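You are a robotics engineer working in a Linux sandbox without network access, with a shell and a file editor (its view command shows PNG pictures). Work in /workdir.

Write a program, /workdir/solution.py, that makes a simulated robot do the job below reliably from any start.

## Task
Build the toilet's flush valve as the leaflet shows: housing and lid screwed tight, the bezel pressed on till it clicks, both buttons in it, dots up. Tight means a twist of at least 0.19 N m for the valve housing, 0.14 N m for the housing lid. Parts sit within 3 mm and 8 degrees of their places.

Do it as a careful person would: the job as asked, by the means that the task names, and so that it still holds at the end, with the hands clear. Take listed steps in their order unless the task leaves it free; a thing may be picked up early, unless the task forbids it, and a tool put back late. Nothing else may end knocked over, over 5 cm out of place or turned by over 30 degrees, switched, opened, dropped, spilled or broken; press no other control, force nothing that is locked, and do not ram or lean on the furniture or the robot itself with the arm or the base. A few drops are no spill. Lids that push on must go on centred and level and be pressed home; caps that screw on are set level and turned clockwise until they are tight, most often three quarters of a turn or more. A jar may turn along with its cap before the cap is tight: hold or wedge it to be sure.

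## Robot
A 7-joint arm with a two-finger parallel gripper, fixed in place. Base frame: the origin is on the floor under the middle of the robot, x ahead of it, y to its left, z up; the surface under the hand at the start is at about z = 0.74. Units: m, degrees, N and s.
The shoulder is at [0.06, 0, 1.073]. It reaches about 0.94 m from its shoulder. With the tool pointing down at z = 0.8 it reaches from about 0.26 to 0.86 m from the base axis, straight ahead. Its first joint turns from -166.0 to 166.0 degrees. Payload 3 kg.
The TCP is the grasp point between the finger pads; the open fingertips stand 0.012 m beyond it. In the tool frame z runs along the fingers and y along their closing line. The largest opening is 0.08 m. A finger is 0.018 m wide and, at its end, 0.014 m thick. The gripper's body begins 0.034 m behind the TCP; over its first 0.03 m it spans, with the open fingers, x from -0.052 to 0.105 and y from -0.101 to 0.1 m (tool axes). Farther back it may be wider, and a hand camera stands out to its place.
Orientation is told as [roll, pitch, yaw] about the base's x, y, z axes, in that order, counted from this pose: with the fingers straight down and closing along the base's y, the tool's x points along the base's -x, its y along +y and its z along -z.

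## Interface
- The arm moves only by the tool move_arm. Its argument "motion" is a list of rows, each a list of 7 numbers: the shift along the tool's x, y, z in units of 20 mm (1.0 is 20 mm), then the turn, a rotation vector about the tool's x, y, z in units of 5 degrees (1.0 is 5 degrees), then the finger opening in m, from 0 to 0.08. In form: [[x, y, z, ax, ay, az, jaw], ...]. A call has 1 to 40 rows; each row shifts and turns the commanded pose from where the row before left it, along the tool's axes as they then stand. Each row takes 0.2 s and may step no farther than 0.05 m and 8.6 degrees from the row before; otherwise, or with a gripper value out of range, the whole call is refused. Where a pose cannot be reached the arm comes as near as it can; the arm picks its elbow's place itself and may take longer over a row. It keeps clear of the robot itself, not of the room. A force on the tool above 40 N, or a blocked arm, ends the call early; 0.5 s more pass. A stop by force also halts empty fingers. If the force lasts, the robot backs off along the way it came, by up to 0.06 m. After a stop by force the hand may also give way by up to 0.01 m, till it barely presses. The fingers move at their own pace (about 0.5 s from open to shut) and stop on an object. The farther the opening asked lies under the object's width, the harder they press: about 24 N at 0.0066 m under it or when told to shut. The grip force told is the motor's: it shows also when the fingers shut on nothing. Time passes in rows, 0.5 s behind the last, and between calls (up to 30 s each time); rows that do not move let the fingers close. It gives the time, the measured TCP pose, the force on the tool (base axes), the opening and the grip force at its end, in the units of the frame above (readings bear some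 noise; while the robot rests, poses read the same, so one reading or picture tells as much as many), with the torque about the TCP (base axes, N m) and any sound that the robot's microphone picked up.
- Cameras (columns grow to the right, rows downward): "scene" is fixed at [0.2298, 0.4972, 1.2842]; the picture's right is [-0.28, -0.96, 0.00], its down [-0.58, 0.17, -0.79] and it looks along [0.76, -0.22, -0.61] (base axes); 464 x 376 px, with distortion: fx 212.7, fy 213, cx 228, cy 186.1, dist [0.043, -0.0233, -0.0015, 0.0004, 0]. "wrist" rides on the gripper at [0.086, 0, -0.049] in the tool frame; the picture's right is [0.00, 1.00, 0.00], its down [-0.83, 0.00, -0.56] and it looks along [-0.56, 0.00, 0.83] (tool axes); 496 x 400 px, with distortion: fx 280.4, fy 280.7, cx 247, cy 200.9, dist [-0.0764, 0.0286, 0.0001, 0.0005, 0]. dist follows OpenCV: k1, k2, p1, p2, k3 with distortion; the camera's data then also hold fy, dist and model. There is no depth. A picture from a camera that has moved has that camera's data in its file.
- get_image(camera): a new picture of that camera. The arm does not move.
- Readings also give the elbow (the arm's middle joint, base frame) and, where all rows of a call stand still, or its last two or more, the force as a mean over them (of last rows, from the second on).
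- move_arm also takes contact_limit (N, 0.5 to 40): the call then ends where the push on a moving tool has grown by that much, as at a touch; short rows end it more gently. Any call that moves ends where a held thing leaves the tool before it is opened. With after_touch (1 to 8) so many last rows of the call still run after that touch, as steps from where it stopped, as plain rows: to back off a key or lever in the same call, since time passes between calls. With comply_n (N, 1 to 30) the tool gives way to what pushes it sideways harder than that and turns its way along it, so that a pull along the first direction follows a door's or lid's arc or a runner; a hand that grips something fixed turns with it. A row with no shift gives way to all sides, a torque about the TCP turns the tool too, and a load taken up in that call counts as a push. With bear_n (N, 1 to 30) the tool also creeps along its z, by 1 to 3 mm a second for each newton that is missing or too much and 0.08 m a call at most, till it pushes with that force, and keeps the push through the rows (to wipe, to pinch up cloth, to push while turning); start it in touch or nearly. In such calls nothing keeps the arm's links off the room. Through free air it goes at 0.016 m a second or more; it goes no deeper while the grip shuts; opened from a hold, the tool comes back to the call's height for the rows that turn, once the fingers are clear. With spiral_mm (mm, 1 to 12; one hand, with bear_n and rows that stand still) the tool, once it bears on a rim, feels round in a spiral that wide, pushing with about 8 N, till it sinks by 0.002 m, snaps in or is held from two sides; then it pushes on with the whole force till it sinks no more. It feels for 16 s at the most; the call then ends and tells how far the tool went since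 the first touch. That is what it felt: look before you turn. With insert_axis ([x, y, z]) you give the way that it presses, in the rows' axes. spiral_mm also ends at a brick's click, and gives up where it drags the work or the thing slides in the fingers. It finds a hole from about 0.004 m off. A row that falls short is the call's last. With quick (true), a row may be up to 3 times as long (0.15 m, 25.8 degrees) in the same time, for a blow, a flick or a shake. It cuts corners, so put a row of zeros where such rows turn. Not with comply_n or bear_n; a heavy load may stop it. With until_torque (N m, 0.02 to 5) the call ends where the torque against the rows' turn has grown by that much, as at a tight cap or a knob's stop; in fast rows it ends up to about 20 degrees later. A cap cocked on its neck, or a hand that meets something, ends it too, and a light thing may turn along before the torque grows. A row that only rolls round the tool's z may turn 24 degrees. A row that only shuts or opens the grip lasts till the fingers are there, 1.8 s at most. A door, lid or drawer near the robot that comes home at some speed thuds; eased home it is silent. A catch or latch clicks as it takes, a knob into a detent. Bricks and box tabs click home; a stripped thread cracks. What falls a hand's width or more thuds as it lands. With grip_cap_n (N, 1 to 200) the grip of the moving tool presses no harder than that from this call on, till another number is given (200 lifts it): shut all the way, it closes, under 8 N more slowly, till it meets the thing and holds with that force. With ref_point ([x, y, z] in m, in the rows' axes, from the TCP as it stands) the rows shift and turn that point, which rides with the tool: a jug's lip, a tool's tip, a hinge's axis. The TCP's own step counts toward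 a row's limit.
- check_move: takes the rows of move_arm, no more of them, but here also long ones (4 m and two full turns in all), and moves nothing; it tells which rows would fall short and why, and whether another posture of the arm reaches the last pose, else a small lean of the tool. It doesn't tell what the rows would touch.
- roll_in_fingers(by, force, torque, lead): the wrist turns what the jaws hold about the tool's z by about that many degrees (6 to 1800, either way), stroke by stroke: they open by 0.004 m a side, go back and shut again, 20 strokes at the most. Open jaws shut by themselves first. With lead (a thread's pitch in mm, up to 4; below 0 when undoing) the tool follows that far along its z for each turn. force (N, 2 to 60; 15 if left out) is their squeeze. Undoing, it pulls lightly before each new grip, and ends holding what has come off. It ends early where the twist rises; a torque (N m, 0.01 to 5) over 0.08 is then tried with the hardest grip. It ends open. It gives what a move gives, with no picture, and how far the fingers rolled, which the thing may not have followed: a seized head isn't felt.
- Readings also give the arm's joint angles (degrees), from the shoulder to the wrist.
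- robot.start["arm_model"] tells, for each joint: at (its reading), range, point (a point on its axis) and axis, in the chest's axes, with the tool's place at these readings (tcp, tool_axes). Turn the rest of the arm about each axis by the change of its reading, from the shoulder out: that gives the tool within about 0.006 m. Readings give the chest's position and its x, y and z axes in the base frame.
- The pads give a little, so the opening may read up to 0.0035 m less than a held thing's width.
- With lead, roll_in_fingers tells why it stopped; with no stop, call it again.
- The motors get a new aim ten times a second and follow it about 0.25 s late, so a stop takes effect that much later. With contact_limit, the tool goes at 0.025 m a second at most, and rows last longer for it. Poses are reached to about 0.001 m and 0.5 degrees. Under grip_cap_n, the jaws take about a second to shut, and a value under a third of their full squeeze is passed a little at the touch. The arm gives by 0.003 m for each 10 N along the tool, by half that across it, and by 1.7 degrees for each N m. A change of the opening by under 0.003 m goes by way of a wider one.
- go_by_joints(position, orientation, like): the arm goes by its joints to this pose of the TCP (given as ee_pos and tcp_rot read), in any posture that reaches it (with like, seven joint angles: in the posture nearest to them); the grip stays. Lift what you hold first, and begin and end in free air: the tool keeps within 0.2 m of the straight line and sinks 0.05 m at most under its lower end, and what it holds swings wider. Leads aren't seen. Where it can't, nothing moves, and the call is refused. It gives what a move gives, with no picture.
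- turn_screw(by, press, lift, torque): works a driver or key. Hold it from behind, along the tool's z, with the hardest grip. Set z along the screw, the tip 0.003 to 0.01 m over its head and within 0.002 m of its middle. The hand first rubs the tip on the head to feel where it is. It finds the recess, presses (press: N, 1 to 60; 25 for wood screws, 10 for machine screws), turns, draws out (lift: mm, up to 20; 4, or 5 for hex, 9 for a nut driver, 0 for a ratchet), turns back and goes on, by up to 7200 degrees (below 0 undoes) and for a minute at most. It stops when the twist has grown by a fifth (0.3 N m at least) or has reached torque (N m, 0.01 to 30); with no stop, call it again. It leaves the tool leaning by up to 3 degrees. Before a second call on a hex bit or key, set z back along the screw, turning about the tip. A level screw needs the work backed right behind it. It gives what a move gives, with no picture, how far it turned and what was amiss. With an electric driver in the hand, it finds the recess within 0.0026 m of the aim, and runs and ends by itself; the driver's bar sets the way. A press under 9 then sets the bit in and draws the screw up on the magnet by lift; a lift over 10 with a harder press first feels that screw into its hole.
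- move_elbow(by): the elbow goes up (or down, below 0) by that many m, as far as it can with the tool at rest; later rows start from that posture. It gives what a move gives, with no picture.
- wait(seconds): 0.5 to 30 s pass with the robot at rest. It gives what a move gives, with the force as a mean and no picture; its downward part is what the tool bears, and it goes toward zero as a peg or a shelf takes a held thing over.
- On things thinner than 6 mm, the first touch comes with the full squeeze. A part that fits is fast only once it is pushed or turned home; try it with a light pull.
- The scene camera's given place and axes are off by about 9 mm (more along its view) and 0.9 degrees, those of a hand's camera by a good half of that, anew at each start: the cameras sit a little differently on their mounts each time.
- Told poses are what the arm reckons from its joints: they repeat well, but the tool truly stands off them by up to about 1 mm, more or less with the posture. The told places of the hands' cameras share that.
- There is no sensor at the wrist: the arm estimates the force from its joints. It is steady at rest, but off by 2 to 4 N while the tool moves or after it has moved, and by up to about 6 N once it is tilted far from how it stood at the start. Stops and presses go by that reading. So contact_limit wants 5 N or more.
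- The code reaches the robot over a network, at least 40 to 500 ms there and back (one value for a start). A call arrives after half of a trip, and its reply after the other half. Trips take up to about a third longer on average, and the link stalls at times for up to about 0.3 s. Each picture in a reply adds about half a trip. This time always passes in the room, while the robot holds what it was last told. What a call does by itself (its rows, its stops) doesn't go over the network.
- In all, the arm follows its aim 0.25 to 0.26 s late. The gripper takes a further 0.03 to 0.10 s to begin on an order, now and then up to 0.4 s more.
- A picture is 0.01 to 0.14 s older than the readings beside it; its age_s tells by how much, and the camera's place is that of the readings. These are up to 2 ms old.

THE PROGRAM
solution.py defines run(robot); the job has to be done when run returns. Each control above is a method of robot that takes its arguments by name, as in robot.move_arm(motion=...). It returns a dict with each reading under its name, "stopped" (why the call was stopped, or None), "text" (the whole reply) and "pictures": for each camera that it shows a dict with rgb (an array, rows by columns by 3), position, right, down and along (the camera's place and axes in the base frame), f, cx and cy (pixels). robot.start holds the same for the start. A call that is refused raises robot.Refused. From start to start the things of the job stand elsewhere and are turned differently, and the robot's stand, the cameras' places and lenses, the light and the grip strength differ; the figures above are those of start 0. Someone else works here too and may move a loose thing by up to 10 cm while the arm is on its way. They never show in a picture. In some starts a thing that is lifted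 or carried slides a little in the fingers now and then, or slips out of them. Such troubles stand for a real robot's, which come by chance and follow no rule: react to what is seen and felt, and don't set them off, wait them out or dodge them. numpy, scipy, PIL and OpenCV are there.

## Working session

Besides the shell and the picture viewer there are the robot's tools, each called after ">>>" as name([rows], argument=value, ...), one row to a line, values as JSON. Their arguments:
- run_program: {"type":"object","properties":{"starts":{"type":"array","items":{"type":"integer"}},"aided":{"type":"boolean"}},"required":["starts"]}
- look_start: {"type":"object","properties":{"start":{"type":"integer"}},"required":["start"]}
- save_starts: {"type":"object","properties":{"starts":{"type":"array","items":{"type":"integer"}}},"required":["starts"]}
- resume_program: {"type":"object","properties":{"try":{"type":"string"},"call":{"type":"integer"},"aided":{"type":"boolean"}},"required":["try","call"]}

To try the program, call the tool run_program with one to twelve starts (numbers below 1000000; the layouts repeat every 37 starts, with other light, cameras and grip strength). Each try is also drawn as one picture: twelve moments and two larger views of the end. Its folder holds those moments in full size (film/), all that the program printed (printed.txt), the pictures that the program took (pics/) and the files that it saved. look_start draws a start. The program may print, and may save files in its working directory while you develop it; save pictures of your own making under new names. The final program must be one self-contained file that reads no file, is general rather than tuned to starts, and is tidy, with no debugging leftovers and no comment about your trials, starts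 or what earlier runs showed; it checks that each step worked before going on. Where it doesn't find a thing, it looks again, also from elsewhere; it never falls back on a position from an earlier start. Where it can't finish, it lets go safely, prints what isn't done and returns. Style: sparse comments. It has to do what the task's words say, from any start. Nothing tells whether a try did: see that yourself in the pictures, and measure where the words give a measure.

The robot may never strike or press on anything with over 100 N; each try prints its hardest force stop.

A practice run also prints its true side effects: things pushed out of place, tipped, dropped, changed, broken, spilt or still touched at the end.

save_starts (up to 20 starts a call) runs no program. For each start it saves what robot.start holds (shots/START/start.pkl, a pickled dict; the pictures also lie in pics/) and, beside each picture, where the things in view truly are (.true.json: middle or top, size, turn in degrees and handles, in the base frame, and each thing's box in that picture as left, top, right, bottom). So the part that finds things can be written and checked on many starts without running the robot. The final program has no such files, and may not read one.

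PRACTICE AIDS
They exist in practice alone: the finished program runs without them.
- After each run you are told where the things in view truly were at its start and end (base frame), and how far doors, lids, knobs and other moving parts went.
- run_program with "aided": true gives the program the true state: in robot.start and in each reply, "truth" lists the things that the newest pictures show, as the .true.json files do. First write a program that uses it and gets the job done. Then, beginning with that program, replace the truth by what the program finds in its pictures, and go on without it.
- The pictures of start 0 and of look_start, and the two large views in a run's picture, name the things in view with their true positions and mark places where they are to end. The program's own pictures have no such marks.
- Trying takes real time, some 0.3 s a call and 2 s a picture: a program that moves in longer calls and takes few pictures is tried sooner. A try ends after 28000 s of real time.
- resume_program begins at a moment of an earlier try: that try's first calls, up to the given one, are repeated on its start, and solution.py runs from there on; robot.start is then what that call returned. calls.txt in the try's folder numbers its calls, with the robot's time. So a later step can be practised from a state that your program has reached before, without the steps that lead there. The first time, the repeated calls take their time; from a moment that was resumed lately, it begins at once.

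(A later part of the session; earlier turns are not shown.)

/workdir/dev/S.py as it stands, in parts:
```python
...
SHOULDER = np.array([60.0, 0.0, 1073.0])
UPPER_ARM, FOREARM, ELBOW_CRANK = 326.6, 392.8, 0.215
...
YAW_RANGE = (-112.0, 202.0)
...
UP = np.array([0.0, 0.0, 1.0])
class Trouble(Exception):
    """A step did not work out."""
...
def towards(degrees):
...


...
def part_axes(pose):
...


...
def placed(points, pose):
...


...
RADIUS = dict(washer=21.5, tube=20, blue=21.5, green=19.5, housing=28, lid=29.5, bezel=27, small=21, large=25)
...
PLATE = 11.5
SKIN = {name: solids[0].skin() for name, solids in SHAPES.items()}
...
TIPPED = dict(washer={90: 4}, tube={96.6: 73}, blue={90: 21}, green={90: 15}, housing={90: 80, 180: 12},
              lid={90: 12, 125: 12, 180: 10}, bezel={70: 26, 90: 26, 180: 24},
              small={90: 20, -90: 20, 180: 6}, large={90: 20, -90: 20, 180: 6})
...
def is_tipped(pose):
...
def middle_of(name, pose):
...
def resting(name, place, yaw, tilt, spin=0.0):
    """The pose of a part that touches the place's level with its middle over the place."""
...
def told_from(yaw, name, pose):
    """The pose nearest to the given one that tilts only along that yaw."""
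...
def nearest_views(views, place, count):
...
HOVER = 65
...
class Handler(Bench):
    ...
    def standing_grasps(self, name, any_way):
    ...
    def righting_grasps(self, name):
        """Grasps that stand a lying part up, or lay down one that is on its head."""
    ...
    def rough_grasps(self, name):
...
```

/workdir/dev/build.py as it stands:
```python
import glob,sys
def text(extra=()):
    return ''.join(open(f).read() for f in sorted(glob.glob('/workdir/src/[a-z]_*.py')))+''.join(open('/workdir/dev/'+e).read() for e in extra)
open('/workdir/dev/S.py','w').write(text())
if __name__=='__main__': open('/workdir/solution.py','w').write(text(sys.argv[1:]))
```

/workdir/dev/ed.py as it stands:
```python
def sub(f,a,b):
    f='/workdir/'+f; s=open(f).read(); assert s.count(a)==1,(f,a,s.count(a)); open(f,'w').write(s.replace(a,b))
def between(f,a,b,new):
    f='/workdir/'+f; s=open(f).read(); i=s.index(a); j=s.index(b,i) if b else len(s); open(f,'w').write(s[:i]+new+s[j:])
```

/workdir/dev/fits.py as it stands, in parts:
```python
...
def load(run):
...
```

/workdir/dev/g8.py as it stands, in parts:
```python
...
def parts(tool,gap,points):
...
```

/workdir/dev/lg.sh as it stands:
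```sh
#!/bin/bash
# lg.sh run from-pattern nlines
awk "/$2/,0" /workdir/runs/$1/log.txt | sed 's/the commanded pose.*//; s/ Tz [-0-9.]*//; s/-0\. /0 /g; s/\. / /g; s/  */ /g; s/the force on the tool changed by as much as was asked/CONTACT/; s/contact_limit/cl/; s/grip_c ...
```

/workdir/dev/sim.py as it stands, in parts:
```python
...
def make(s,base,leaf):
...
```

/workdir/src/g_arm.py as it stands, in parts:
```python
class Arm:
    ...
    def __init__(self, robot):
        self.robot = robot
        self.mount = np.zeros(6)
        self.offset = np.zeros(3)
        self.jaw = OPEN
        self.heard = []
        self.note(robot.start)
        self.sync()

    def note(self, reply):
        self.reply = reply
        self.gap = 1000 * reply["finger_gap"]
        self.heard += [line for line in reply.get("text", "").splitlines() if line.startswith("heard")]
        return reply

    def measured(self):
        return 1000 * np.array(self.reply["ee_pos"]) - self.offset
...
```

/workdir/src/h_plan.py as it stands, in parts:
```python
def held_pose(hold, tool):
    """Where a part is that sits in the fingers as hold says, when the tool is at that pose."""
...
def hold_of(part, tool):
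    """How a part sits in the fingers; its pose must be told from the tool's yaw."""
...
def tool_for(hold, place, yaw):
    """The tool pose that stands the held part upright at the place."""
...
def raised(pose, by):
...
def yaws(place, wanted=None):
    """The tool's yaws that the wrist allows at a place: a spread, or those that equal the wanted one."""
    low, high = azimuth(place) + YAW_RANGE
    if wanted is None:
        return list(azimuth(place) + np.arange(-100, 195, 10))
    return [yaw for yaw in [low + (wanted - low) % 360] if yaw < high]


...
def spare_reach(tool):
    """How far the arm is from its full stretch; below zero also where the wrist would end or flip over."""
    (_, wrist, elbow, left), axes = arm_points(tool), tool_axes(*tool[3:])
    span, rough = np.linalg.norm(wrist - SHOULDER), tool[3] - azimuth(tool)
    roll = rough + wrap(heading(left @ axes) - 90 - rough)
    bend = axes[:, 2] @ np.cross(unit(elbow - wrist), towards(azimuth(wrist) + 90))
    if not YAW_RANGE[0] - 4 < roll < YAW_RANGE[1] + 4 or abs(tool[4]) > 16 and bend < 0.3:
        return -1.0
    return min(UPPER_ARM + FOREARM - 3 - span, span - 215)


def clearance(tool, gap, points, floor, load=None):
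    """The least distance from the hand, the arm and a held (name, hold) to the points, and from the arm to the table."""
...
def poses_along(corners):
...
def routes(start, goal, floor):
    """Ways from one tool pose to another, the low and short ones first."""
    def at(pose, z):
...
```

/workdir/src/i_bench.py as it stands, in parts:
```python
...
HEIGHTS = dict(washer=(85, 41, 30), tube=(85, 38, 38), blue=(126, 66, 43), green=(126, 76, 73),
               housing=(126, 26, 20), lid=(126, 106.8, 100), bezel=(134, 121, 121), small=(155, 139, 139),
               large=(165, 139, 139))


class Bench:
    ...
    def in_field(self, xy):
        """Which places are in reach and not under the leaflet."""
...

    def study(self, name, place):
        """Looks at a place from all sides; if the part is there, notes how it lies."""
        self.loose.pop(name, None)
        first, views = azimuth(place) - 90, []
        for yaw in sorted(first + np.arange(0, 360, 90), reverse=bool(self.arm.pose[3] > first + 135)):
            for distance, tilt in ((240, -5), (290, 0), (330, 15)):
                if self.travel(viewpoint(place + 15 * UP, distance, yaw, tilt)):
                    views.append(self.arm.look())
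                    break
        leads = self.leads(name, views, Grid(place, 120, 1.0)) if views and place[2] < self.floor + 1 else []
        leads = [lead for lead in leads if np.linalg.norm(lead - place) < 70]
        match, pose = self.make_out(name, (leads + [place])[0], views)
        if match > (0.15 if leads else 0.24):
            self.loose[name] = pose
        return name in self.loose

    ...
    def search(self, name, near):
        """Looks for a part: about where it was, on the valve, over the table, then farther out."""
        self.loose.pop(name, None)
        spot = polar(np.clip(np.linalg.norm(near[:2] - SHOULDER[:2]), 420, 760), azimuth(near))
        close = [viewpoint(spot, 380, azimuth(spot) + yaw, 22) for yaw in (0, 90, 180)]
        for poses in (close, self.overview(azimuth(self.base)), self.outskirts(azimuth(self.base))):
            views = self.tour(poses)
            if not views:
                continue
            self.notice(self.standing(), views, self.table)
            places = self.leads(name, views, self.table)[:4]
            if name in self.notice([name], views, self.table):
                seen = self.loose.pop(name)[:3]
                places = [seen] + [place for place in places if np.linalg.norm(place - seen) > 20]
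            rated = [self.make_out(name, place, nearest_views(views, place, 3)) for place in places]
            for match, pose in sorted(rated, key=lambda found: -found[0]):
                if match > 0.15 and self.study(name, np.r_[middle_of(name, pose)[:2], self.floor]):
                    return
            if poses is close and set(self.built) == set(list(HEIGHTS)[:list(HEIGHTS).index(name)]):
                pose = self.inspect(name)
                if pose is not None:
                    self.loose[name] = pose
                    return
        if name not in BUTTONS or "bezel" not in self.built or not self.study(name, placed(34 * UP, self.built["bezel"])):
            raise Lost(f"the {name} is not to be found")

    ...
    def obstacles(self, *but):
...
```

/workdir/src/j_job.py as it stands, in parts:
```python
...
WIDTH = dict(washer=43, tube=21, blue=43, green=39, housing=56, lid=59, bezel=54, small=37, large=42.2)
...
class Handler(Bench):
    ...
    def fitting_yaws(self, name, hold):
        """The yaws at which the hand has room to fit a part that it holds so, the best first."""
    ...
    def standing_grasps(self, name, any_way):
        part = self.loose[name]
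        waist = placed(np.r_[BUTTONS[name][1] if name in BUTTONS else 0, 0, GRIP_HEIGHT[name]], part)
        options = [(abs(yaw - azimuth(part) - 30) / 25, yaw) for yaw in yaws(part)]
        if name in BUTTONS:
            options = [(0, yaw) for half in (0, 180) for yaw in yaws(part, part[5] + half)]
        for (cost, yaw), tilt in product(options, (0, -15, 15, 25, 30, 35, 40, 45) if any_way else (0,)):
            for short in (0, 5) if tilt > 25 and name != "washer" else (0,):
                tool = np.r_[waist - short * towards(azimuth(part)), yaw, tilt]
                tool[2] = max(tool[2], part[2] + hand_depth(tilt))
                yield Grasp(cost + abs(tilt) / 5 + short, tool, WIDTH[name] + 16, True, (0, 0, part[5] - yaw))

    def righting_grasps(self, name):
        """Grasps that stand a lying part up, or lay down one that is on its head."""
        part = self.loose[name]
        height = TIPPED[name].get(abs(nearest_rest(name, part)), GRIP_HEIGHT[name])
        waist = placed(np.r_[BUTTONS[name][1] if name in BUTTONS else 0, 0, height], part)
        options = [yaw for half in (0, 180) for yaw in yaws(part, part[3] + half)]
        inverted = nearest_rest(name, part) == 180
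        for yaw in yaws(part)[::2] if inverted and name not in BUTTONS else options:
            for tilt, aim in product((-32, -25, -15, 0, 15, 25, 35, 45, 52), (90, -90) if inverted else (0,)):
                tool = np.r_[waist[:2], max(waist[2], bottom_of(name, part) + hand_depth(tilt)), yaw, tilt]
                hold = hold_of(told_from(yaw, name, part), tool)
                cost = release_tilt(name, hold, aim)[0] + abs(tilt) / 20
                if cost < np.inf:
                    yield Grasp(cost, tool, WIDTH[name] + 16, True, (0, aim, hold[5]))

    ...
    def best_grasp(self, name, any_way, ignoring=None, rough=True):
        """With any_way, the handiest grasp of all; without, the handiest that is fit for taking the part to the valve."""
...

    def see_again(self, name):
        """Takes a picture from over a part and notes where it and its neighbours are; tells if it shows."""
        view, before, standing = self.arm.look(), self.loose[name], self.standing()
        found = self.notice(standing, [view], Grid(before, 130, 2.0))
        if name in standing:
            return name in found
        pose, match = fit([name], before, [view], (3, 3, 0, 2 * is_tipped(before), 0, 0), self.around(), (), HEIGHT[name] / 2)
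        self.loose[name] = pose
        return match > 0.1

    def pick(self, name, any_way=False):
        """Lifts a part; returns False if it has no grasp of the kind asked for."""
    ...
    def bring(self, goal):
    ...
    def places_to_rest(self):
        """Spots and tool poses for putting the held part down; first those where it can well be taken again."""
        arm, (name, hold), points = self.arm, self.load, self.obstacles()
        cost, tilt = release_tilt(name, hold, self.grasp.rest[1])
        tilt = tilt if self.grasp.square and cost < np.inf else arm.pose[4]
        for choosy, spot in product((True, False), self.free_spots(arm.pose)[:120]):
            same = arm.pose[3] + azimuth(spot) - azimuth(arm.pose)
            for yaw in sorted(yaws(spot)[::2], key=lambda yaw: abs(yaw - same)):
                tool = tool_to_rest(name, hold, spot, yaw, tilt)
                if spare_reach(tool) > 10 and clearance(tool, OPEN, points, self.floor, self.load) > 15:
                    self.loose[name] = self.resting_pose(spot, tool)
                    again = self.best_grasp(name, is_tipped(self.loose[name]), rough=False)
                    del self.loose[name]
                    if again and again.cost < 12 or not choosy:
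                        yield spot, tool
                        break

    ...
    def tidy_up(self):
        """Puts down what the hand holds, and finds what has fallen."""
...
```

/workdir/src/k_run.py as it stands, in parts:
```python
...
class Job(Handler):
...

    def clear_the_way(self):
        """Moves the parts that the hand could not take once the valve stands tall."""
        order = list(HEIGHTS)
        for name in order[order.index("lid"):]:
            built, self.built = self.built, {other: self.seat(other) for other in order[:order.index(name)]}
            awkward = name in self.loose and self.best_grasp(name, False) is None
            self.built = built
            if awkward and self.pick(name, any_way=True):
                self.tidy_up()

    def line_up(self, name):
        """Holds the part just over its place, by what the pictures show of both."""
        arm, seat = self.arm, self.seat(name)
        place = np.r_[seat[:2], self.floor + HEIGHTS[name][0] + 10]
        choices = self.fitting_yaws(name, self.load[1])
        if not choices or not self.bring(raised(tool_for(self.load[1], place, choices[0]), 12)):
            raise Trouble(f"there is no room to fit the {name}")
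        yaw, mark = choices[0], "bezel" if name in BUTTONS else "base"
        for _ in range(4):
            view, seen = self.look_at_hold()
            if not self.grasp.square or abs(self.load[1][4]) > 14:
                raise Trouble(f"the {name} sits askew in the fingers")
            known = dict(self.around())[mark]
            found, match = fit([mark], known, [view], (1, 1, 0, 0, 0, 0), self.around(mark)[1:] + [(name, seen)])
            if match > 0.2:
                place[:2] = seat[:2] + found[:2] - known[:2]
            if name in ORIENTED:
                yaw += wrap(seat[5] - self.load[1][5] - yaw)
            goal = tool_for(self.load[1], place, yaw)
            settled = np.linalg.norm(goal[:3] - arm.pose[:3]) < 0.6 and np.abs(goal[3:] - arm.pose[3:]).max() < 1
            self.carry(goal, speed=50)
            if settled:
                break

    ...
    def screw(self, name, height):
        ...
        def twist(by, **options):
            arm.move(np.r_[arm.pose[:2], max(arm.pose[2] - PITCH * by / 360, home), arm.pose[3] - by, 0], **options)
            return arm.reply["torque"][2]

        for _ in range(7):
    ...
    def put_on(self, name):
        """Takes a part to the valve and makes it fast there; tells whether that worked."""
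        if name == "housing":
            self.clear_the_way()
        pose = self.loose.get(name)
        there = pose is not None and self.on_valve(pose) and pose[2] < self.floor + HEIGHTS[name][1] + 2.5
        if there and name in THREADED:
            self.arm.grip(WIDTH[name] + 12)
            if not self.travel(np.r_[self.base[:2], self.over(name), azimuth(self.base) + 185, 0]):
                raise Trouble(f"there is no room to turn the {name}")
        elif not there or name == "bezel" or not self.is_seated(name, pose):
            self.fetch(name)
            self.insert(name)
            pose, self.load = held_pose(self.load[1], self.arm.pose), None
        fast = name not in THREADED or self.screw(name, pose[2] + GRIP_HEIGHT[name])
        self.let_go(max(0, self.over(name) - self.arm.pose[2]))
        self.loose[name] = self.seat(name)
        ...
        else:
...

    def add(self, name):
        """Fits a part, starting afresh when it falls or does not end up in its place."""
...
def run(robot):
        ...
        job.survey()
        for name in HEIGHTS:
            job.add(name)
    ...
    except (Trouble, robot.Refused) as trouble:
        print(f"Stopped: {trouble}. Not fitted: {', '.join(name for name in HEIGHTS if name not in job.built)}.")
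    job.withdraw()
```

View /workdir/view/a.png

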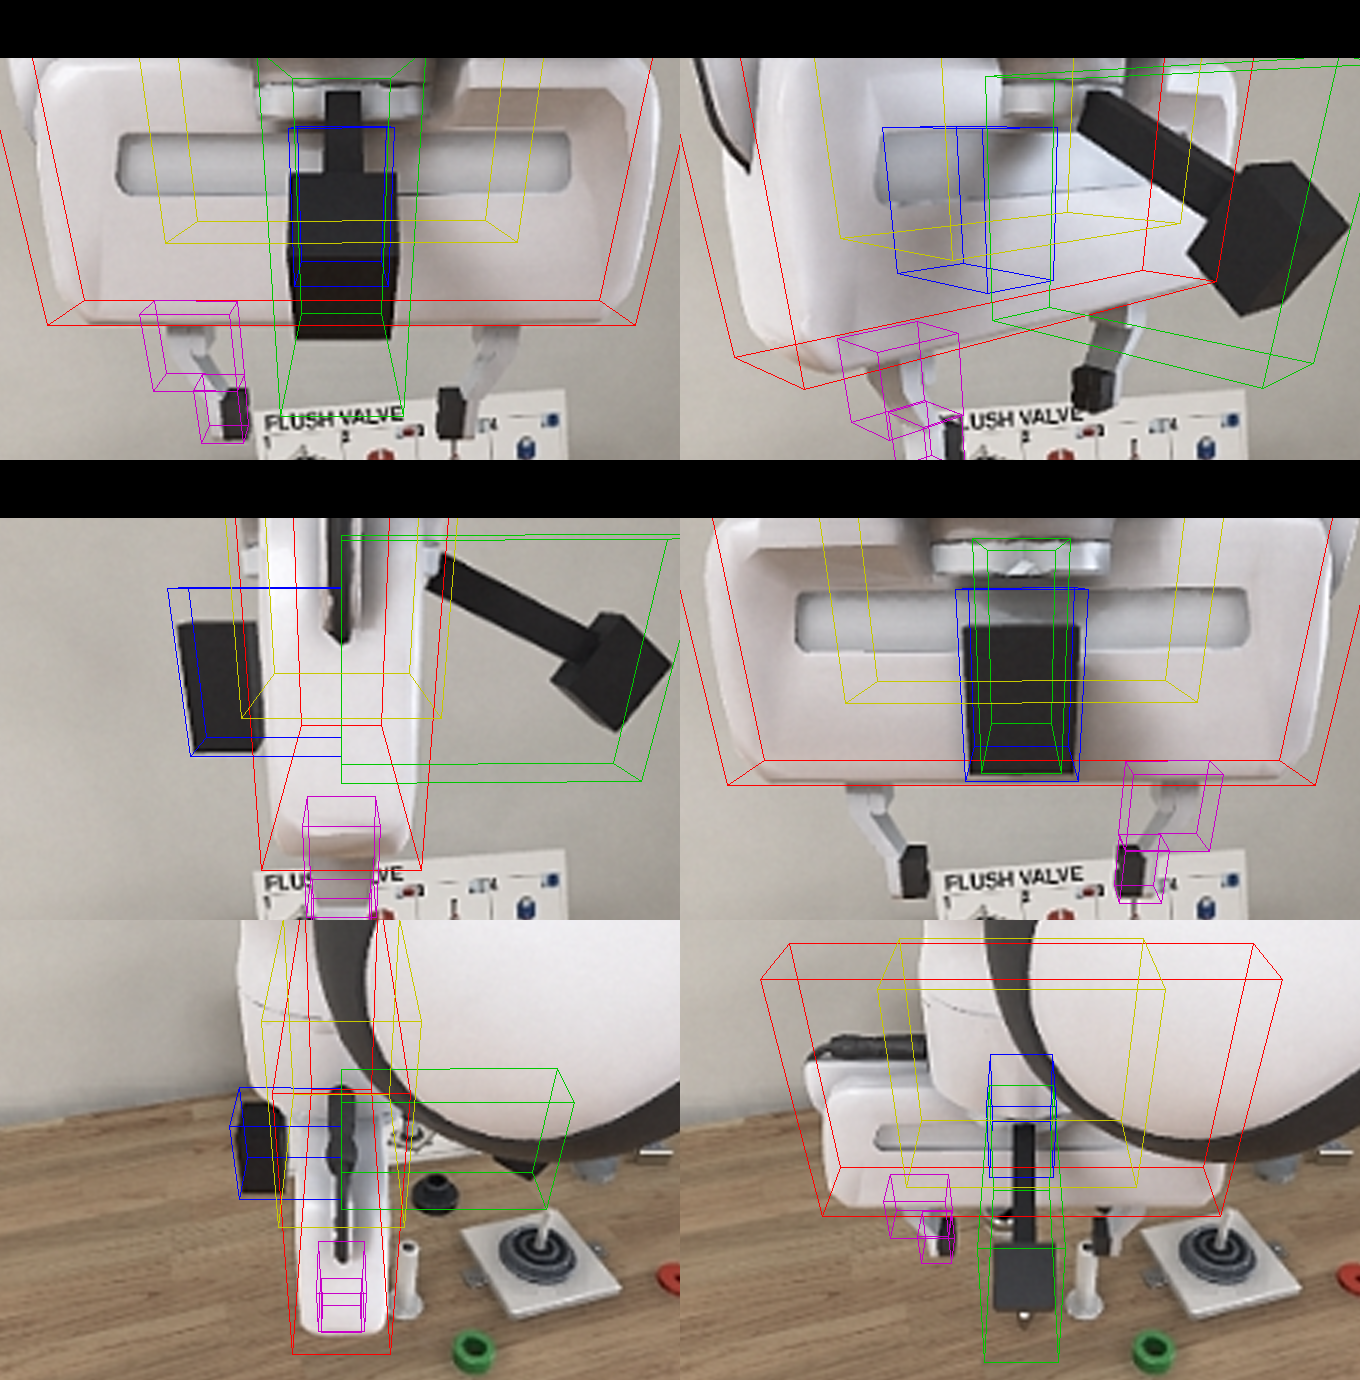

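```bash
cd /workdir/dev; python3 - <<'E'
from ed import *
sub('src/g_arm.py','''        self.heard = []
''','''        self.heard, self.idle_twists = [], []
''')
sub('src/g_arm.py','''        return reply

    def measured(self):''','''        if self.jaw > 0:
            self.idle_twists.append(reply["torque"][2])
        return reply

    def twist(self):
        """The torque about the vertical, less what it reads with the fingers open."""
        return self.reply["torque"][2] - np.median(self.idle_twists[-30:])

    def measured(self):''')
sub('src/k_run.py','''            return arm.reply["torque"][2]
''','''            return arm.twist()
''')
between('src/k_run.py','    def clear_the_way(self):','    def line_up','''    def clear_the_way(self, name):
        """Moves the later parts that the hand could not take straight to the valve when their turn comes."""
        for later in ORDER[ORDER.index(name) + 1:]:
            if later in self.loose and not self.grasp_when_due(later) and self.pick(later, any_way=True):
                self.tidy_up()

''')
sub('src/k_run.py','''        if name == "housing":
            self.clear_the_way()
''','''        self.clear_the_way(name)
''')
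sub('src/k_run.py','for name in HEIGHTS:','for name in ORDER:')
sub('src/k_run.py','for name in HEIGHTS if','for name in ORDER if')
sub('src/i_bench.py','''               large=(165, 139, 139))
''','''               large=(165, 139, 139))
ORDER = list(HEIGHTS)
''')
sub('src/i_bench.py','set(list(HEIGHTS)[:list(HEIGHTS).index(name)])','set(ORDER[:ORDER.index(name)])')
sub('src/j_job.py','''    def see_again(self, name):''','''    def grasp_when_due(self, name):
        """The grasp for taking a part to the valve, once the parts before it are fitted."""
        built, self.built = self.built, {other: self.seat(other) for other in ORDER[:ORDER.index(name)]}
        grasp, self.built = self.best_grasp(name, False), built
        return grasp

    def see_again(self, name):''')
sub('src/j_job.py','''                    again = self.best_grasp(name, is_tipped(self.loose[name]), rough=False)
''','''                    tipped = is_tipped(self.loose[name])
                    again = self.best_grasp(name, True, rough=False) if tipped else self.grasp_when_due(name)
''')
sub('src/h_plan.py','np.arange(-100, 195, 10)','np.arange(-100, 195, 5)')
sub('src/j_job.py','for yaw in yaws(part)[::2] if','for yaw in yaws(part)[::4] if')
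sub('src/j_job.py','sorted(yaws(spot)[::2],','sorted(yaws(spot)[::4],')
sub('src/j_job.py','(0, -15, 15, 25, 30, 35, 40, 45) if any_way','(0, -15, -25, -32, 15, 25, 30, 35, 40, 45, 50) if any_way')
sub('src/i_bench.py','''    def study(self, name, place):
        """Looks at a place from all sides; if the part is there, notes how it lies."""
''','''    def study(self, name, place, earlier=()):
        """Looks at a place from all sides; if the part is there, notes how it lies."""
''')
sub('src/i_bench.py','''                    break
        leads = ''','''                    break
        views += nearest_views(earlier, place, max(0, 3 - len(views)))
        leads = ''')
sub('src/i_bench.py','self.study(name, np.r_[middle_of(name, pose)[:2], self.floor]):','self.study(name, np.r_[middle_of(name, pose)[:2], self.floor], views):')
E
cat > kin.py <<'E'
# kinematic whole-job check: perfect perception, planner as is
from sim import *
import pickle
from scipy.spatial import cKDTree
L=pickle.load(open('layouts.pkl','rb'))
class KArm:
    def __init__(s,j): s.pose=np.r_[500,0,1030,0,0.]; s.gap=s.jaw=80; s.j=j; s.reply={'stopped':None}
    def is_twisted(s): return False
    def raise_elbow(s): pass
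    def move(s,*p,**k): s.pose=np.array(p[-1],float); return True
    def grip(s,o,cap=200): s.gap=s.jaw=min(o,80)
class K(Job):
    moved=None; drop=None
    def see_again(s,name):
        if s.moved==name:
            s.moved=None; p=s.loose[name].copy(); tree=cKDTree(s.obstacles(name)[:,:2])
            for _ in range(200):
                q=p[:2]+s.rng.uniform(40,100)*towards(s.rng.uniform(0,360))[:2]
                if tree.query(q)[0]>RADIUS[name]+10 and s.in_field(q) and np.linalg.norm(q-SHOULDER[:2])<880: s.loose[name][:2]=q; s.note.append(f'moved {name}{q}'); break
        return True
    def close_on(s,name,grasp):
        seen=told_from(s.arm.pose[3],name,s.loose.pop(name)); s.load,s.grasp=(name,hold_of(seen,s.arm.pose)),grasp; s.arm.gap=WIDTH[name] if grasp.square else grasp.jaw-14
        s.room=min(s.room,clearance(s.arm.pose,grasp.jaw,s.obstacles(),740)); return True
    def look_at_hold(s): return None,held_pose(s.load[1],s.arm.pose)
    def study(s,name,place,earlier=()): s.loose[name]=s.last; return True
    def resting_pose(s,spot,tool): s.last=super().resting_pose(spot,tool); return s.last
    def set_down(s): s.note.append(s.load[0]+('' if s.grasp.square else '(r)')+f'{s.grasp.tool[4]:.0f}'); super().set_down()
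    def insert(s,name):
        seat=s.seat(name); place=np.r_[seat[:2],740+HEIGHTS[name][0]+10]; ch=s.fitting_yaws(name,s.load[1])
        if not ch or not s.bring(raised(tool_for(s.load[1],place,ch[0]),12)): raise Trouble('no room to fit '+name)
        if s.drop==name:
            s.drop=None; s.load=None; tree=cKDTree(s.obstacles()); s.arm.pose[2]+=30
            while True:
                p=s.base[:3]+s.rng.uniform(55,200)*towards(s.rng.uniform(0,360)); tilt=s.rng.choice([0]+list(TIPPED[name]))
                if np.abs((p-s.base[:3])@part_axes(s.base)).max()<65: p=p+PLATE*UP
                pose=resting(name,p,s.rng.uniform(0,360),tilt)
                if tree.query(placed(SKIN[name],pose))[0].min()>4 and s.in_field(p[:2]): break
            s.loose[name]=pose; s.note.append(f'drop {name}{(p-s.base[:3])}{pose[3:5]}'); raise Trouble('slip')
        s.arm.pose=tool_for(s.load[1],seat[:3],ch[0])
    def screw(s,*a): return True
    def inspect(s,name): return s.seat(name)
def go(s,seed,mode):
    j=make(s,*L[s]); j.__class__=K; j.arm=KArm(j); j.rng=np.random.default_rng([s,seed]); j.note=[]; j.room=99; t=time.time()
    if 'j' in mode:
        for name in ORDER: j.moved=name; j.see_again(name); j.loose[name][5]=j.rng.uniform(0,360)
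        j.note=[]
    if 'm' in mode: j.moved=str(j.rng.choice(ORDER))
    if 'd' in mode: j.drop=str(j.rng.choice(ORDER[1:]))
    try:
        for name in ORDER: j.add(name)
        r='ok'
    except Trouble as e: r=f'FAIL {e} {j.loose.get(name)} base{j.base[:2]} leaf{j.leaflet}'
    print(s,seed,r,*j.note,f'room{j.room:.0f}',f'{time.time()-t:.0f}s',flush=True); return j
if __name__=='__main__':
    mode=sys.argv[1]
    for seed in range(int(sys.argv[2]),int(sys.argv[3])):
        for s in range(37): go(s,seed,mode)
E
python3 build.py x_log.py; export OMP_NUM_THREADS=1 OPENBLAS_NUM_THREADS=1; timeout 560 python3 kin.py - 0 1
```

```text
0 0 ok bezel-15 room22 13s
1 0 ok small0 room14 9s
2 0 ok washer-15 room12 13s
3 0 ok room21 9s
4 0 ok small(r)-25 room11 13s
5 0 ok small(r)-25 room15 9s
6 0 ok housing-32 room22 10s
7 0 FAIL the washer could not be gripped [709. 449. 740.   0.   0.  68.] base[600. 201.] leaf[832. 200.  -9.] room99 76s
8 0 ok small(r)0 room10 10s
9 0 ok room22 12s
10 0 ok room35 11s
11 0 ok blue-25 housing-15 large(r)15 washer-15 room10 15s
12 0 ok bezel-25 small0 large-32 room7 13s
13 0 ok bezel-15 room23 12s
14 0 ok small0 room9 12s
15 0 ok housing-32 small45 washer-15 room20 13s
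16 0 ok blue30 green-25 housing-15 room13 14s
17 0 ok bezel-25 small15 room15 12s
18 0 ok bezel-15 small(r)0 large0 room10 12s
19 0 ok bezel-15 large(r)0 room7 14s
20 0 ok room7 10s
21 0 ok room24 8s
22 0 ok blue-15 small(r)-25 room5 10s
23 0 ok housing-15 bezel45 room8 19s
24 0 ok washer50 room13 10s
25 0 ok room21 8s
26 0 ok housing-32 large(r)0 room20 15s
27 0 ok room8 9s
28 0 ok large30 room7 10s
29 0 ok small(r)45 room27 12s
30 0 ok bezel-15 small(r)30 room13 10s
31 0 ok small0 room10 10s
32 0 ok room20 5s
33 0 ok bezel-15 small(r)45 room15 11s
34 0 ok small(r)15 large(r)0 room12 10s
35 0 ok housing-15 lid40 room22 9s
36 0 ok small30 large0 room16 15s
```

```bash
cd /workdir/dev; export OMP_NUM_THREADS=1 OPENBLAS_NUM_THREADS=1; cat > k1.py <<'E'
from kin import *
j=make(7,*L[7]); j.__class__=K; j.arm=KArm(j); j.note=[]; j.room=99
print({k:v[:2] for k,v in j.loose.items()})
for later in ORDER[1:]: print(later,j.grasp_when_due(later) is not None,end='; ')
g=j.best_grasp('washer',False); print(g)
goal=raised(g.tool,HOVER); pts=j.obstacles(); j.arm.gap=g.jaw
print('start',clearance(j.arm.pose,g.jaw,pts,740),spare_reach(j.arm.pose),'goal',clearance(goal,g.jaw,pts,740),spare_reach(goal))
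for r in routes(j.arm.pose,goal,740):
    P=list(poses_along([j.arm.pose]+r)); c=[clearance(p,g.jaw,pts,740) for p in P]; s=[spare_reach(p) for p in P]
    print(len(r),round(min(c)),P[np.argmin(c)],round(min(s)),P[np.argmin(s)])
E
python3 k1.py; grep -n "def routes" -A16 ../src/h_plan.py
```

```text
{'washer': array([709., 449.]), 'tube': array([404., 218.]), 'blue': array([626., 331.]), 'green': array([700.,  80.]), 'large': array([761., 105.]), 'small': array([617., 569.]), 'housing': array([474., 302.]), 'lid': array([ 474., -121.]), 'bezel': array([705., 316.])}
tube True; blue True; green True; housing True; lid True; bezel True; small True; large True; Grasp(cost=np.float64(5.745698148061251), tool=array([709., 449., 754.,  65.,   0.]), jaw=59, square=True, rest=(0, 0, np.float64(3.3232134434576324)))
start 251.90390298122236 173.3297567790513 goal 59.13387973267942 13.614888747496252
3 59 [709. 449. 818.  65.   0.] -4 [ 709.  449. 1030.   65.    0.]
5 59 [709. 449. 818.  65.   0.] -4 [ 709.  449. 1030.   65.    0.]
3 59 [709. 449. 818.  65.   0.] -11 [ 709.  449. 1060.   65.    0.]
5 59 [709. 449. 818.  65.   0.] -11 [ 709.  449. 1060.   65.    0.]
112:def routes(start, goal, floor):
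113-    """Ways from one tool pose to another, the low and short ones first."""
114-    def at(pose, z):
115-        return np.r_[pose[:2], z, pose[3:]]
116-
117-    way, top = goal[:2] - start[:2], max(start[2], goal[2])
118-    for low in np.arange(start[2], goal[2] - 30, 30):
119-        for before in (80, 120, 160):
120-            foot = np.r_[goal[:2] - before * unit(way), low, goal[3:]]
121-            if np.linalg.norm(way) > before:
122-                yield [at(start, low), foot, at(foot, goal[2]), goal]
123-    for z in np.arange(top, max(top + 1, floor + 330), 30):
124-        first, last = at(start, z), at(goal, z)
125-        hub = np.r_[polar(540, azimuth(first + last - SHOULDER[[0, 1, 2, 0, 0]]))[:2], z]
126-        yield [first, last, goal]
127-        yield [first, np.r_[hub, start[3:]], np.r_[hub, goal[3:]], last, goal]
```

```bash
cd /workdir/dev; python3 - <<'E'
from ed import *
sub('src/h_plan.py','''        yield [first, np.r_[hub, start[3:]], np.r_[hub, goal[3:]], last, goal]
''','''        yield [first, np.r_[hub, start[3:]], np.r_[hub, goal[3:]], last, goal]
    for z in np.linspace(top, min(start[2], goal[2]), 6)[1:]:
        yield [at(start, max(z, start[2])), at(goal, max(z, goal[2])), goal]
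''')
E
python3 build.py x_log.py; export OMP_NUM_THREADS=1 OPENBLAS_NUM_THREADS=1
(python3 kin.py jm 0 2 > /tmp/kjm.txt 2>&1 &) ; (python3 kin.py md 0 2 > /tmp/kmd.txt 2>&1 &) ; sleep 570; wc -l /tmp/kjm.txt /tmp/kmd.txt; grep -h "FAIL\|Error" /tmp/kjm.txt /tmp/kmd.txt
```

```text
   7 /tmp/kjm.txt
  40 /tmp/kmd.txt
  47 total
NameError: name 'np' is not defined
4 0 FAIL the large is out of reach [545. 220. 764. 289.  90.   0.] base[601. 250.] leaf[836. 236.   3.] small(r)-25 moved bezel[694. 521.] drop large[-52. -42.  12.][289.  90.] room11 32s
16 0 FAIL the lid is out of reach [872. 249. 740.   0.   0.  67.] base[700. 200.] leaf[908. 276.   5.] blue30 green-25 moved housing[851. 220.] housing-15 drop lid[172.  49.   0.][0. 0.] room13 47s
```

```bash
cd /workdir/dev; cat /tmp/kjm.txt; head -3 kin.py; cat /tmp/kmd.txt | cut -c1-170 | head -45
```

```text
Traceback (most recent call last):
  File "/workdir/dev/kin.py", line 2, in <module>
    from sim import *
  File "/workdir/dev/sim.py", line 4, in <module>
    np.set_printoptions(suppress=True,precision=0,linewidth=200)
    ^^
NameError: name 'np' is not defined
# kinematic whole-job check: perfect perception, planner as is
from sim import *
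import pickle
0 0 ok bezel-15 drop bezel[91. 24.  0.][0. 0.] moved small[565. 317.] room12 15s
1 0 ok small0 moved housing[439. 216.] drop lid[-73. 178.   0.][298. 180.] lid52 lid-15 room14 15s
2 0 ok washer-15 drop green[ 39. -90.   0.][0. 0.] moved small[744. 472.] room6 13s
3 0 ok drop tube[122. 106.   0.][0. 0.] moved small[451. 382.] room21 10s
4 0 FAIL the large is out of reach [545. 220. 764. 289.  90.   0.] base[601. 250.] leaf[836. 236.   3.] small(r)-25 moved bezel[694. 521.] drop large[-52. -42.  12.][289.
5 0 ok small(r)-25 moved bezel[836. 283.] drop small[-93.  60.   0.][0. 0.] room10 8s
6 0 ok moved housing[755. 504.] housing-32 drop lid[109.  -9.   0.][0. 0.] lid-15 room7 11s
7 0 ok drop bezel[  30. -183.    0.][108. 180.] bezel52 bezel-15 moved large[739. 169.] room20 15s
8 0 ok small(r)0 drop green[-103.   43.    0.][134.  90.] green(r)0 green-15 moved bezel[673. 441.] room10 11s
9 0 ok moved green[ 530. -214.] drop small[186.  31.   0.][175. 180.] small(r)0 small-25 small-32 room17 11s
10 0 ok moved bezel[532. 284.] drop large[-158.   80.    0.][0. 0.] room35 6s
11 0 ok blue-25 housing-15 large(r)15 washer-15 moved tube[711.  11.] drop blue[-108.   -8.    0.][0. 0.] room10 13s
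12 0 ok bezel-25 small0 large-32 drop green[ 72. 178.   0.][0. 0.] moved lid[ 631. -187.] room6 10s
13 0 ok bezel-15 drop small[  67. -166.    0.][ 28. 180.] small-15 small52 moved large[ 422. -177.] room16 18s
14 0 ok small0 moved tube[ 675. -155.] drop small[  10. -134.    0.][0. 0.] small(r)0 room9 12s
15 0 ok housing-32 small45 washer-15 drop bezel[-97. 144.   0.][0. 0.] moved large[614. 362.] room20 12s
16 0 FAIL the lid is out of reach [872. 249. 740.   0.   0.  67.] base[700. 200.] leaf[908. 276.   5.] blue30 green-25 moved housing[851. 220.] housing-15 drop lid[172.  
17 0 ok moved bezel[666. 519.] bezel-25 small15 drop small[ 24. 106.   0.][154.  90.] small(r)45 small52 room15 15s
18 0 ok bezel-15 small(r)0 moved large[504.  99.] large0 drop housing[-137.   21.    0.][113.  90.] housing35 room10 13s
19 0 ok bezel-15 large(r)0 drop housing[-28. 187.   0.][112. 180.] housing52 housing-15 moved lid[747. -80.] room7 18s
20 0 ok drop green[88. 84.  0.][0. 0.] moved large[698. 104.] room7 12s
21 0 ok moved blue[582. 217.] drop small[-46. -50.  12.][152. -90.] small(r)-25 small52 room6 11s
22 0 ok blue-15 small(r)-25 drop green[ 118. -159.    0.][301.  90.] green(r)0 green-32 moved bezel[682. 350.] room5 13s
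23 0 ok housing-15 moved washer[495. 322.] bezel45 drop bezel[97. 41.  0.][164.  70.] bezel0 room8 18s
24 0 ok washer50 moved green[ 669. -261.] drop green[-118.  -50.    0.][315.  90.] green(r)0 green-32 room11 14s
25 0 ok drop blue[  24. -104.    0.][53. 90.] blue(r)0 blue45 moved housing[475.   2.] room9 12s
26 0 ok housing-32 large(r)0 drop housing[ -89. -101.    0.][ 61. 180.] housing52 housing25 moved small[618. 342.] room20 19s
27 0 ok moved washer[577. 357.] drop bezel[ 47. 103.   0.][327.  70.] bezel(r)45 bezel25 room8 13s
28 0 ok large30 moved lid[ 401. -203.] drop small[-189.  -39.    0.][283.  90.] small52 room7 10s
29 0 ok drop tube[-127.  -15.    0.][47. 97.] tube(r)0 tube35 small(r)45 moved large[594.   1.] room21 14s
30 0 ok bezel-15 small(r)30 moved washer[ 670. -212.] drop blue[-144.  118.    0.][0. 0.] room13 10s
31 0 ok small0 moved housing[434. 137.] drop large[ -54. -111.    0.][ 18. -90.] large(r)0 large-32 room10 13s
32 0 ok drop blue[-99.  96.   0.][0. 0.] moved small[694. 490.] room20 8s
33 0 ok bezel-15 drop housing[115. -75.   0.][0. 0.] moved small[748. 474.] small(r)45 room15 13s
34 0 ok small(r)15 large(r)0 moved washer[839. -70.] drop tube[159.   8.   0.][308.  97.] tube(r)-15 tube45 room12 14s
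35 0 ok housing-15 lid40 moved washer[511.  81.] drop green[111.  83.   0.][0. 0.] room22 11s
36 0 ok small30 large0 drop blue[ 89. -70.   0.][246.  90.] blue(r)0 blue-15 moved green[438. -66.] room16 16s
0 1 ok bezel-15 moved housing[736. -31.] drop large[98. 21.  0.][ 95. -90.] large(r)-15 large-32 room7 17s
1 1 ok small0 drop green[-144.   -7.    0.][289.  90.] green-25 moved housing[415. 159.] room12 9s
2 1 ok washer-15 moved blue[767. 295.] drop large[118.  38.   0.][ 38. 180.] large(r)15 large35 large52 room12 12s
3 1 ok drop green[-62.  96.   0.][0. 0.] moved large[ 716. -105.] room19 10s
4 1 ok small(r)-25 moved green[505.  91.] drop large[131.  98.   0.][231.  90.] large(r)15 large-32 room11 12s
5 1 ok small(r)-25 moved tube[580.  -3.] drop small[-168.  -41.    0.][ 76. -90.] small(r)0 small-32 room15 8s
6 1 ok housing-32 moved washer[633. 505.] drop lid[-134.   48.    0.][236.  90.] lid-15 room13 8s
7 1 ok moved small[634. 612.] drop small[-46.  88.   0.][189. -90.] small(r)0 small-32 room6 13s
```

```bash
cd /workdir/dev; export OMP_NUM_THREADS=1 OPENBLAS_NUM_THREADS=1; (python3 kin.py jm 0 2 > /tmp/kjm.txt 2>&1 &) ; sleep 5; cat > k2.py <<'E'
from kin import *
from g8 import parts
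for s,name,pose in ((4,'large',[545,220,764,289,90,0]),(16,'lid',[872,249,740,0,0,67])):
    j=make(s,*L[s])
    for k in ORDER[:ORDER.index(name)]: j.built[k]=j.seat(k); j.loose.pop(k)
    j.loose[name]=np.array(pose,float); pts=j.obstacles(name); out=[]
    G=list(j.rough_grasps(name))+(list(j.righting_grasps(name)) if is_tipped(pose) else list(j.standing_grasps(name,True)))
    for g in G:
        r=min(spare_reach(g.tool),spare_reach(raised(g.tool,HOVER)))
        out.append((min(clearance(raised(g.tool,b),g.jaw,pts,740) for b in (0,32,65)),r,g))
    out.sort(key=lambda o:-o[0]); print('---',s,name)
    for c,r,g in out[:3]+[o for o in out if o[1]>0][:3]: print(round(c,1),round(r),g.tool,g.square,round(g.jaw),parts(g.tool,g.jaw,pts))
E
python3 k2.py; grep -h "FAIL\|Error" /tmp/kmd.txt; wc -l /tmp/kmd.txt
```

```text
--- 4 large
10.1 -1 [549. 208. 774.  39. -25.] False 53 [ 24.  10.  48.  12.  31.  39.  84. 138. 168.]
9.2 -1 [549. 208. 774.  29. -25.] False 46 [ 23.   9.  49.  12.  30.  38.  83. 139. 160.]
9.1 -1 [549. 208. 774.  49. -25.] False 58 [ 22.   9.  47.  12.  31.  38.  83. 133. 175.]
2.0 212 [549. 208. 773.  79. -15.] False 64 [ 0.  0. 53.  2. 15. 12. 57. 90. 81.]
1.3 190 [549. 208. 773.  -1. -15.] False 53 [  0.   0.  57.   2.  15.  12.  57. 111. 139.]
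0.7 186 [549. 208. 773.  39. -15.] False 53 [16.  1. 53. 12. 32. 17. 62. 93. 80.]
--- 16 lid
7.7 -53 [872. 249. 754.   7.   0.] True 75 [18.  6. 40. 22. 28. 35. 64. 35. 59.]
7.5 -53 [872. 249. 754.   2.   0.] True 75 [16.  5. 40. 20. 26. 35. 64. 35. 59.]
7.3 -14 [872. 249. 755. -13. -15.] True 75 [ 7.  3. 14.  9. 16. 64. 21.  7. 40.]
0.0 1 [867. 248. 756. 142.  40.] True 75 [ 0.  9. 25.  0.  5. 57. 11.  0. 25.]
-1.6 0 [867. 248. 756. 147.  30.] True 75 [ 1.  3. 11.  2.  6. 58.  9. -2. 26.]
-1.8 3 [867. 248. 756. 142.  45.] True 75 [ 2.  3. 33.  0.  5. 55.  8. -2. 21.]
4 0 FAIL the large is out of reach [545. 220. 764. 289.  90.   0.] base[601. 250.] leaf[836. 236.   3.] small(r)-25 moved bezel[694. 521.] drop large[-52. -42.  12.][289.  90.] room11 32s
16 0 FAIL the lid is out of reach [872. 249. 740.   0.   0.  67.] base[700. 200.] leaf[908. 276.   5.] blue30 green-25 moved housing[851. 220.] housing-15 drop lid[172.  49.   0.][0. 0.] room13 47s
53 /tmp/kmd.txt
```

```bash
cd /workdir/dev; python3 - <<'E'
from ed import *
sub('src/h_plan.py','''    if not YAW_RANGE[0] - 4 < roll < YAW_RANGE[1] + 4 or abs(tool[4]) > 16 and bend < 0.3:
        return -1.0
    return min(UPPER_ARM + FOREARM - 3 - span, span - 215)
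''','''    if not YAW_RANGE[0] - 4 < roll < YAW_RANGE[1] + 4:
        return -1.0
    spare = min(UPPER_ARM + FOREARM - 3 - span, span - 215)
    if abs(tool[4]) > 16 and bend < 0.3:
        return min(spare, 1.0 if abs(tool[4]) < 34 and bend > 0 else -1.0)
    return spare
''')
E
cd ..; for r in runs/014_* runs/022_start0 runs/022_start31; do grep -h -B1 "left the tool" $r/log.txt 2>/dev/null | grep "left the tool" | sed "s/^/$(basename $r) /; s/F \[.*gap/gap/; s/  */ /g" | cut -c1-130; done; dev/lg.sh 022_start0 "> add bezel" 95 130 | grep -v "fit@\|stay"
```

```text
014_start1 #99 t=150 mv1 [598.8 100.7 908.1] [ 1. -0. 21.] gap 0.0 20.3 stopped in row 1: the held thing left the tool; the comman
014_start10 #57 t=122 mv12 [584.4 137.4 848.7] [ 0. 0. 65.] gap 0.0 16.0 stopped in row 12: the held thing left the tool; the comm
014_start2 #338 t=593 mv40 [673. 301.5 789.2] [ 0. 0. 41.] gap 0.0 16.9 stopped in row 22: the held thing left the tool; the comma
014_start4 #396 t=568 mv15 [570. 416.9 879.1] [-0. -0. 90.] gap 0.0 24.1 stopped in row 9: the held thing left the tool; the comma
014_start5 #326 t=466 mv19 [784.5 264.6 822.1] [ 0. -1. -10.] gap 0.0 20.9 stopped in row 3: the held thing left the tool; the com
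014_start9 #369 t=540 mv21 [519.4 -40.5 926.5] [ 0. 0. -90.] gap 0.0 19.1 stopped in row 16: the held thing left the tool; the com
022_start0 #338 t=507 mv28 [589.7 282.1 928.4] [ 0. -0. -59.] gap 0.0 17.6 stopped in row 24: the held thing left the tool; the co
022_start0 #396 t=628 mv28 [538.7 302.1 792.6] [-0. -0. 62.] gap 0.0 18.6 stopped in row 2: the held thing left the tool; the comm
022_start31 #342 t=519 mv22 [587.4 394.9 792. ] [ 0. -0. 20.] gap 0.0 31.9 stopped in row 9: the held thing left the tool; the com
> add bezel 
> tidy_up 
> put_on bezel 
> pick bezel 
 grasp 0 [565 330 772 63 0.] True [ 0 0 -32.]
 #326 t=490 mv8 [566.4 330 837.1] [0 0 63.] F [ 1 2 -1.] gap 70.0 0.0 
 noticed small[638.6 375.7 226.8] bezel[566.4 330.7 31.5]
 #329 t=493 mv1 [566.4 331.1 826.9] [0 0 63.] F [0 2 0.] gap 70.0 0.1 
 #330 t=496 mv2 {'cl': 12} [566.9 331.1 771.6] [0 0 63.] F [0 1 0.] gap 70.0 0.1 
 #333 t=498 mv1 {'cl': 12} [567.2 330.9 771.7] [ 0 0 63.] F [0 0 -0.] gap 70.0 0.1 
 #337 t=501 mv2 [567.1 331.4 791.5] [ 0 0 63.] F [ 1 0 -2.] gap 52.8 24.4 
> insert bezel 
 #338 t=507 mv28 [589.7 282.1 928.4] [ 0 0 -59.] F [ 1 0 -1.] gap 0.0 17.6 stopped in row 24: the held thing left the tool; 
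!! trouble the bezel slipped out
> tidy_up 
> search bezel 
 #341 t=513 mv16 [ 572.4 274.6 1032.6] [0 22 28.] F [0 2 -0.] gap 79.9 0.1 
 #344 t=518 mv14 [ 598.5 265.5 1034.2] [ 0 22 118.] F [ 0 0 -1.] gap 79.9 0.1 
 #347 t=522 mv14 [ 606.4 291.1 1033.2] [ 0 22 -152.] F [ 1 2 -1.] gap 79.9 0.1 
 noticed small[638.1 375.7 228.6]
 leads [597 336.] [687 178.]
 noticed
 made out q=0.46 [598 333 768.] [41 90 0.]
 made out q=0.13 [698 173 781.] [0 81 -0.]
> study bezel 
 #350 t=552 mv9 [650.6 366.5 900.5] [ 0 -5 -148.] F [1 1 2.] gap 79.9 0.1 
 #353 t=557 mv14 [631.8 281 900.4] [ 0 -5 121.] F [ 2 2 -0.] gap 79.9 0.1 
 #356 t=561 mv14 [546.5 301.1 900.3] [ 0 -5 32.] F [ 1 1 -1.] gap 79.9 0.0 
 #359 t=566 mv14 [565.9 385.6 899.6] [ 0 -5 -58.] F [-1 0 -1.] gap 79.9 0.1 
 #360 t=567 move_elbow {'by': 0.3} [566.5 385.6 899.6] [ 0 -5 -58.] F [-2 1 -1.] gap 79.9 0.1 out of reach, approached as far as t
 leads [598 334.] [609 214.]
 made out q=0.39 [598 333 768.] [42 90 0.]
 studied bezel True (array([598.2, 333.4, 767.8]), array([42., 90., 0.])) truth []
> put_on bezel 
> pick bezel 
> pick bezel {'any_way': True}
 grasp 9 [605 339 768 222 -15.] True [ 0 0 -180.]
 #364 t=589 mv38 [605.1 339.4 832.7] [ 0 -15 -138.] F [0 2 0.] gap 70.0 0.1 
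 #365 t=590 move_elbow {'by': 0.3} [605.5 339.2 833.1] [ 0 -15 -138.] F [0 2 0.] gap 70.0 0.1 out of reach, approached as far as t
 noticed small[638.7 375.7 227.8]
 #368 t=592 mv1 [607 339.3 823.3] [ 0 -15 -138.] F [ 1 2 -2.] gap 70.0 0.1 
 #369 t=595 mv2 {'cl': 12} [606.5 339.7 767.4] [ 0 -15 -138.] F [2 1 0.] gap 70.0 0.0 
 #372 t=597 mv1 {'cl': 12} [606.4 338.5 767.2] [ 0 -15 -138.] F [1 1 1.] gap 70.0 0.1 
 #376 t=601 mv2 [606.4 339.4 787.6] [ 0 -15 -138.] F [ 1 0 -1.] gap 52.8 23.7 
> tidy_up 
> set_down 
 #377 t=606 mv23 [539.7 301.3 790 ] [ 0 63 132.] F [-1 0 -2.] gap 52.8 24.3 
 #380 t=609 mv2 {'cl': 7} [539.8 301 770.2] [ -1 63 132.] F [-1 0 -2.] gap 52.8 23.7 
 #382 t=612 mv4 [538.2 300.7 835.2] [ -1 63 132.] F [-1 0 -2.] gap 66.7 0.2 
> pick bezel 
 grasp 0 [537 302 772 62 0.] True [ 0 0 -110.]
 #384 t=616 mv14 [537.9 302.7 837.4] [0 0 62.] F [-1 2 -1.] gap 69.6 0.1 
 noticed small[638.2 375.4 227.2] bezel[538.3 301.1 141.8]
 #387 t=619 mv1 [538.3 301.1 827.3] [ 0 0 62.] F [1 2 1.] gap 69.6 0.1 
 #388 t=622 mv2 {'cl': 12} [538.9 301.3 771.9] [ 0 0 62.] F [0 1 1.] gap 69.6 0.0 
 #391 t=624 mv1 {'cl': 12} [538.8 301.2 771.9] [ 0 0 62.] F [0 1 0.] gap 69.6 0.0 
 #395 t=627 mv2 [538.5 302.2 792.4] [0 0 62.] F [ 1 1 -1.] gap 53.1 0.1 
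> insert bezel 
 #396 t=628 mv28 [538.7 302.1 792.6] [0 0 62.] F [ 2 1 -0.] gap 0.0 18.6 stopped in row 2: the held thing left the tool; 
!! trouble the bezel slipped out
> tidy_up 
> search bezel 
 #399 t=634 mv12 [ 522.2 292 1033 ] [ 0 22 32.] F [ 1 1 -1.] gap 79.5 0.1 
 #402 t=639 mv14 [ 549.2 286.2 1034.2] [ 0 22 122.] F [ 0 0 -0.] gap 79.5 0.1 
 #405 t=643 mv14 [ 554.8 312.7 1032.5] [ 0 22 -147.] F [0 1 0.] gap 79.5 0.0 
 noticed small[637.8 375.4 228.8]
 leads [532 305.] [686 179.]
 noticed bezel[532.7 304.3 141.2]
 made out q=0.38 [533 304 758.] [ 0 0 141.]
 made out q=0.19 [702 173 752.] [-1 72 0.]
> study bezel 
 #408 t=677 mv9 [585.4 337.1 899.6] [ 0 -5 -147.] F [0 -1 0.] gap 79.5 0.0 
 #411 t=681 mv14 [567.1 253.1 900.8] [ 0 -5 123.] F [0 1 1.] gap 79.5 0.2 
```

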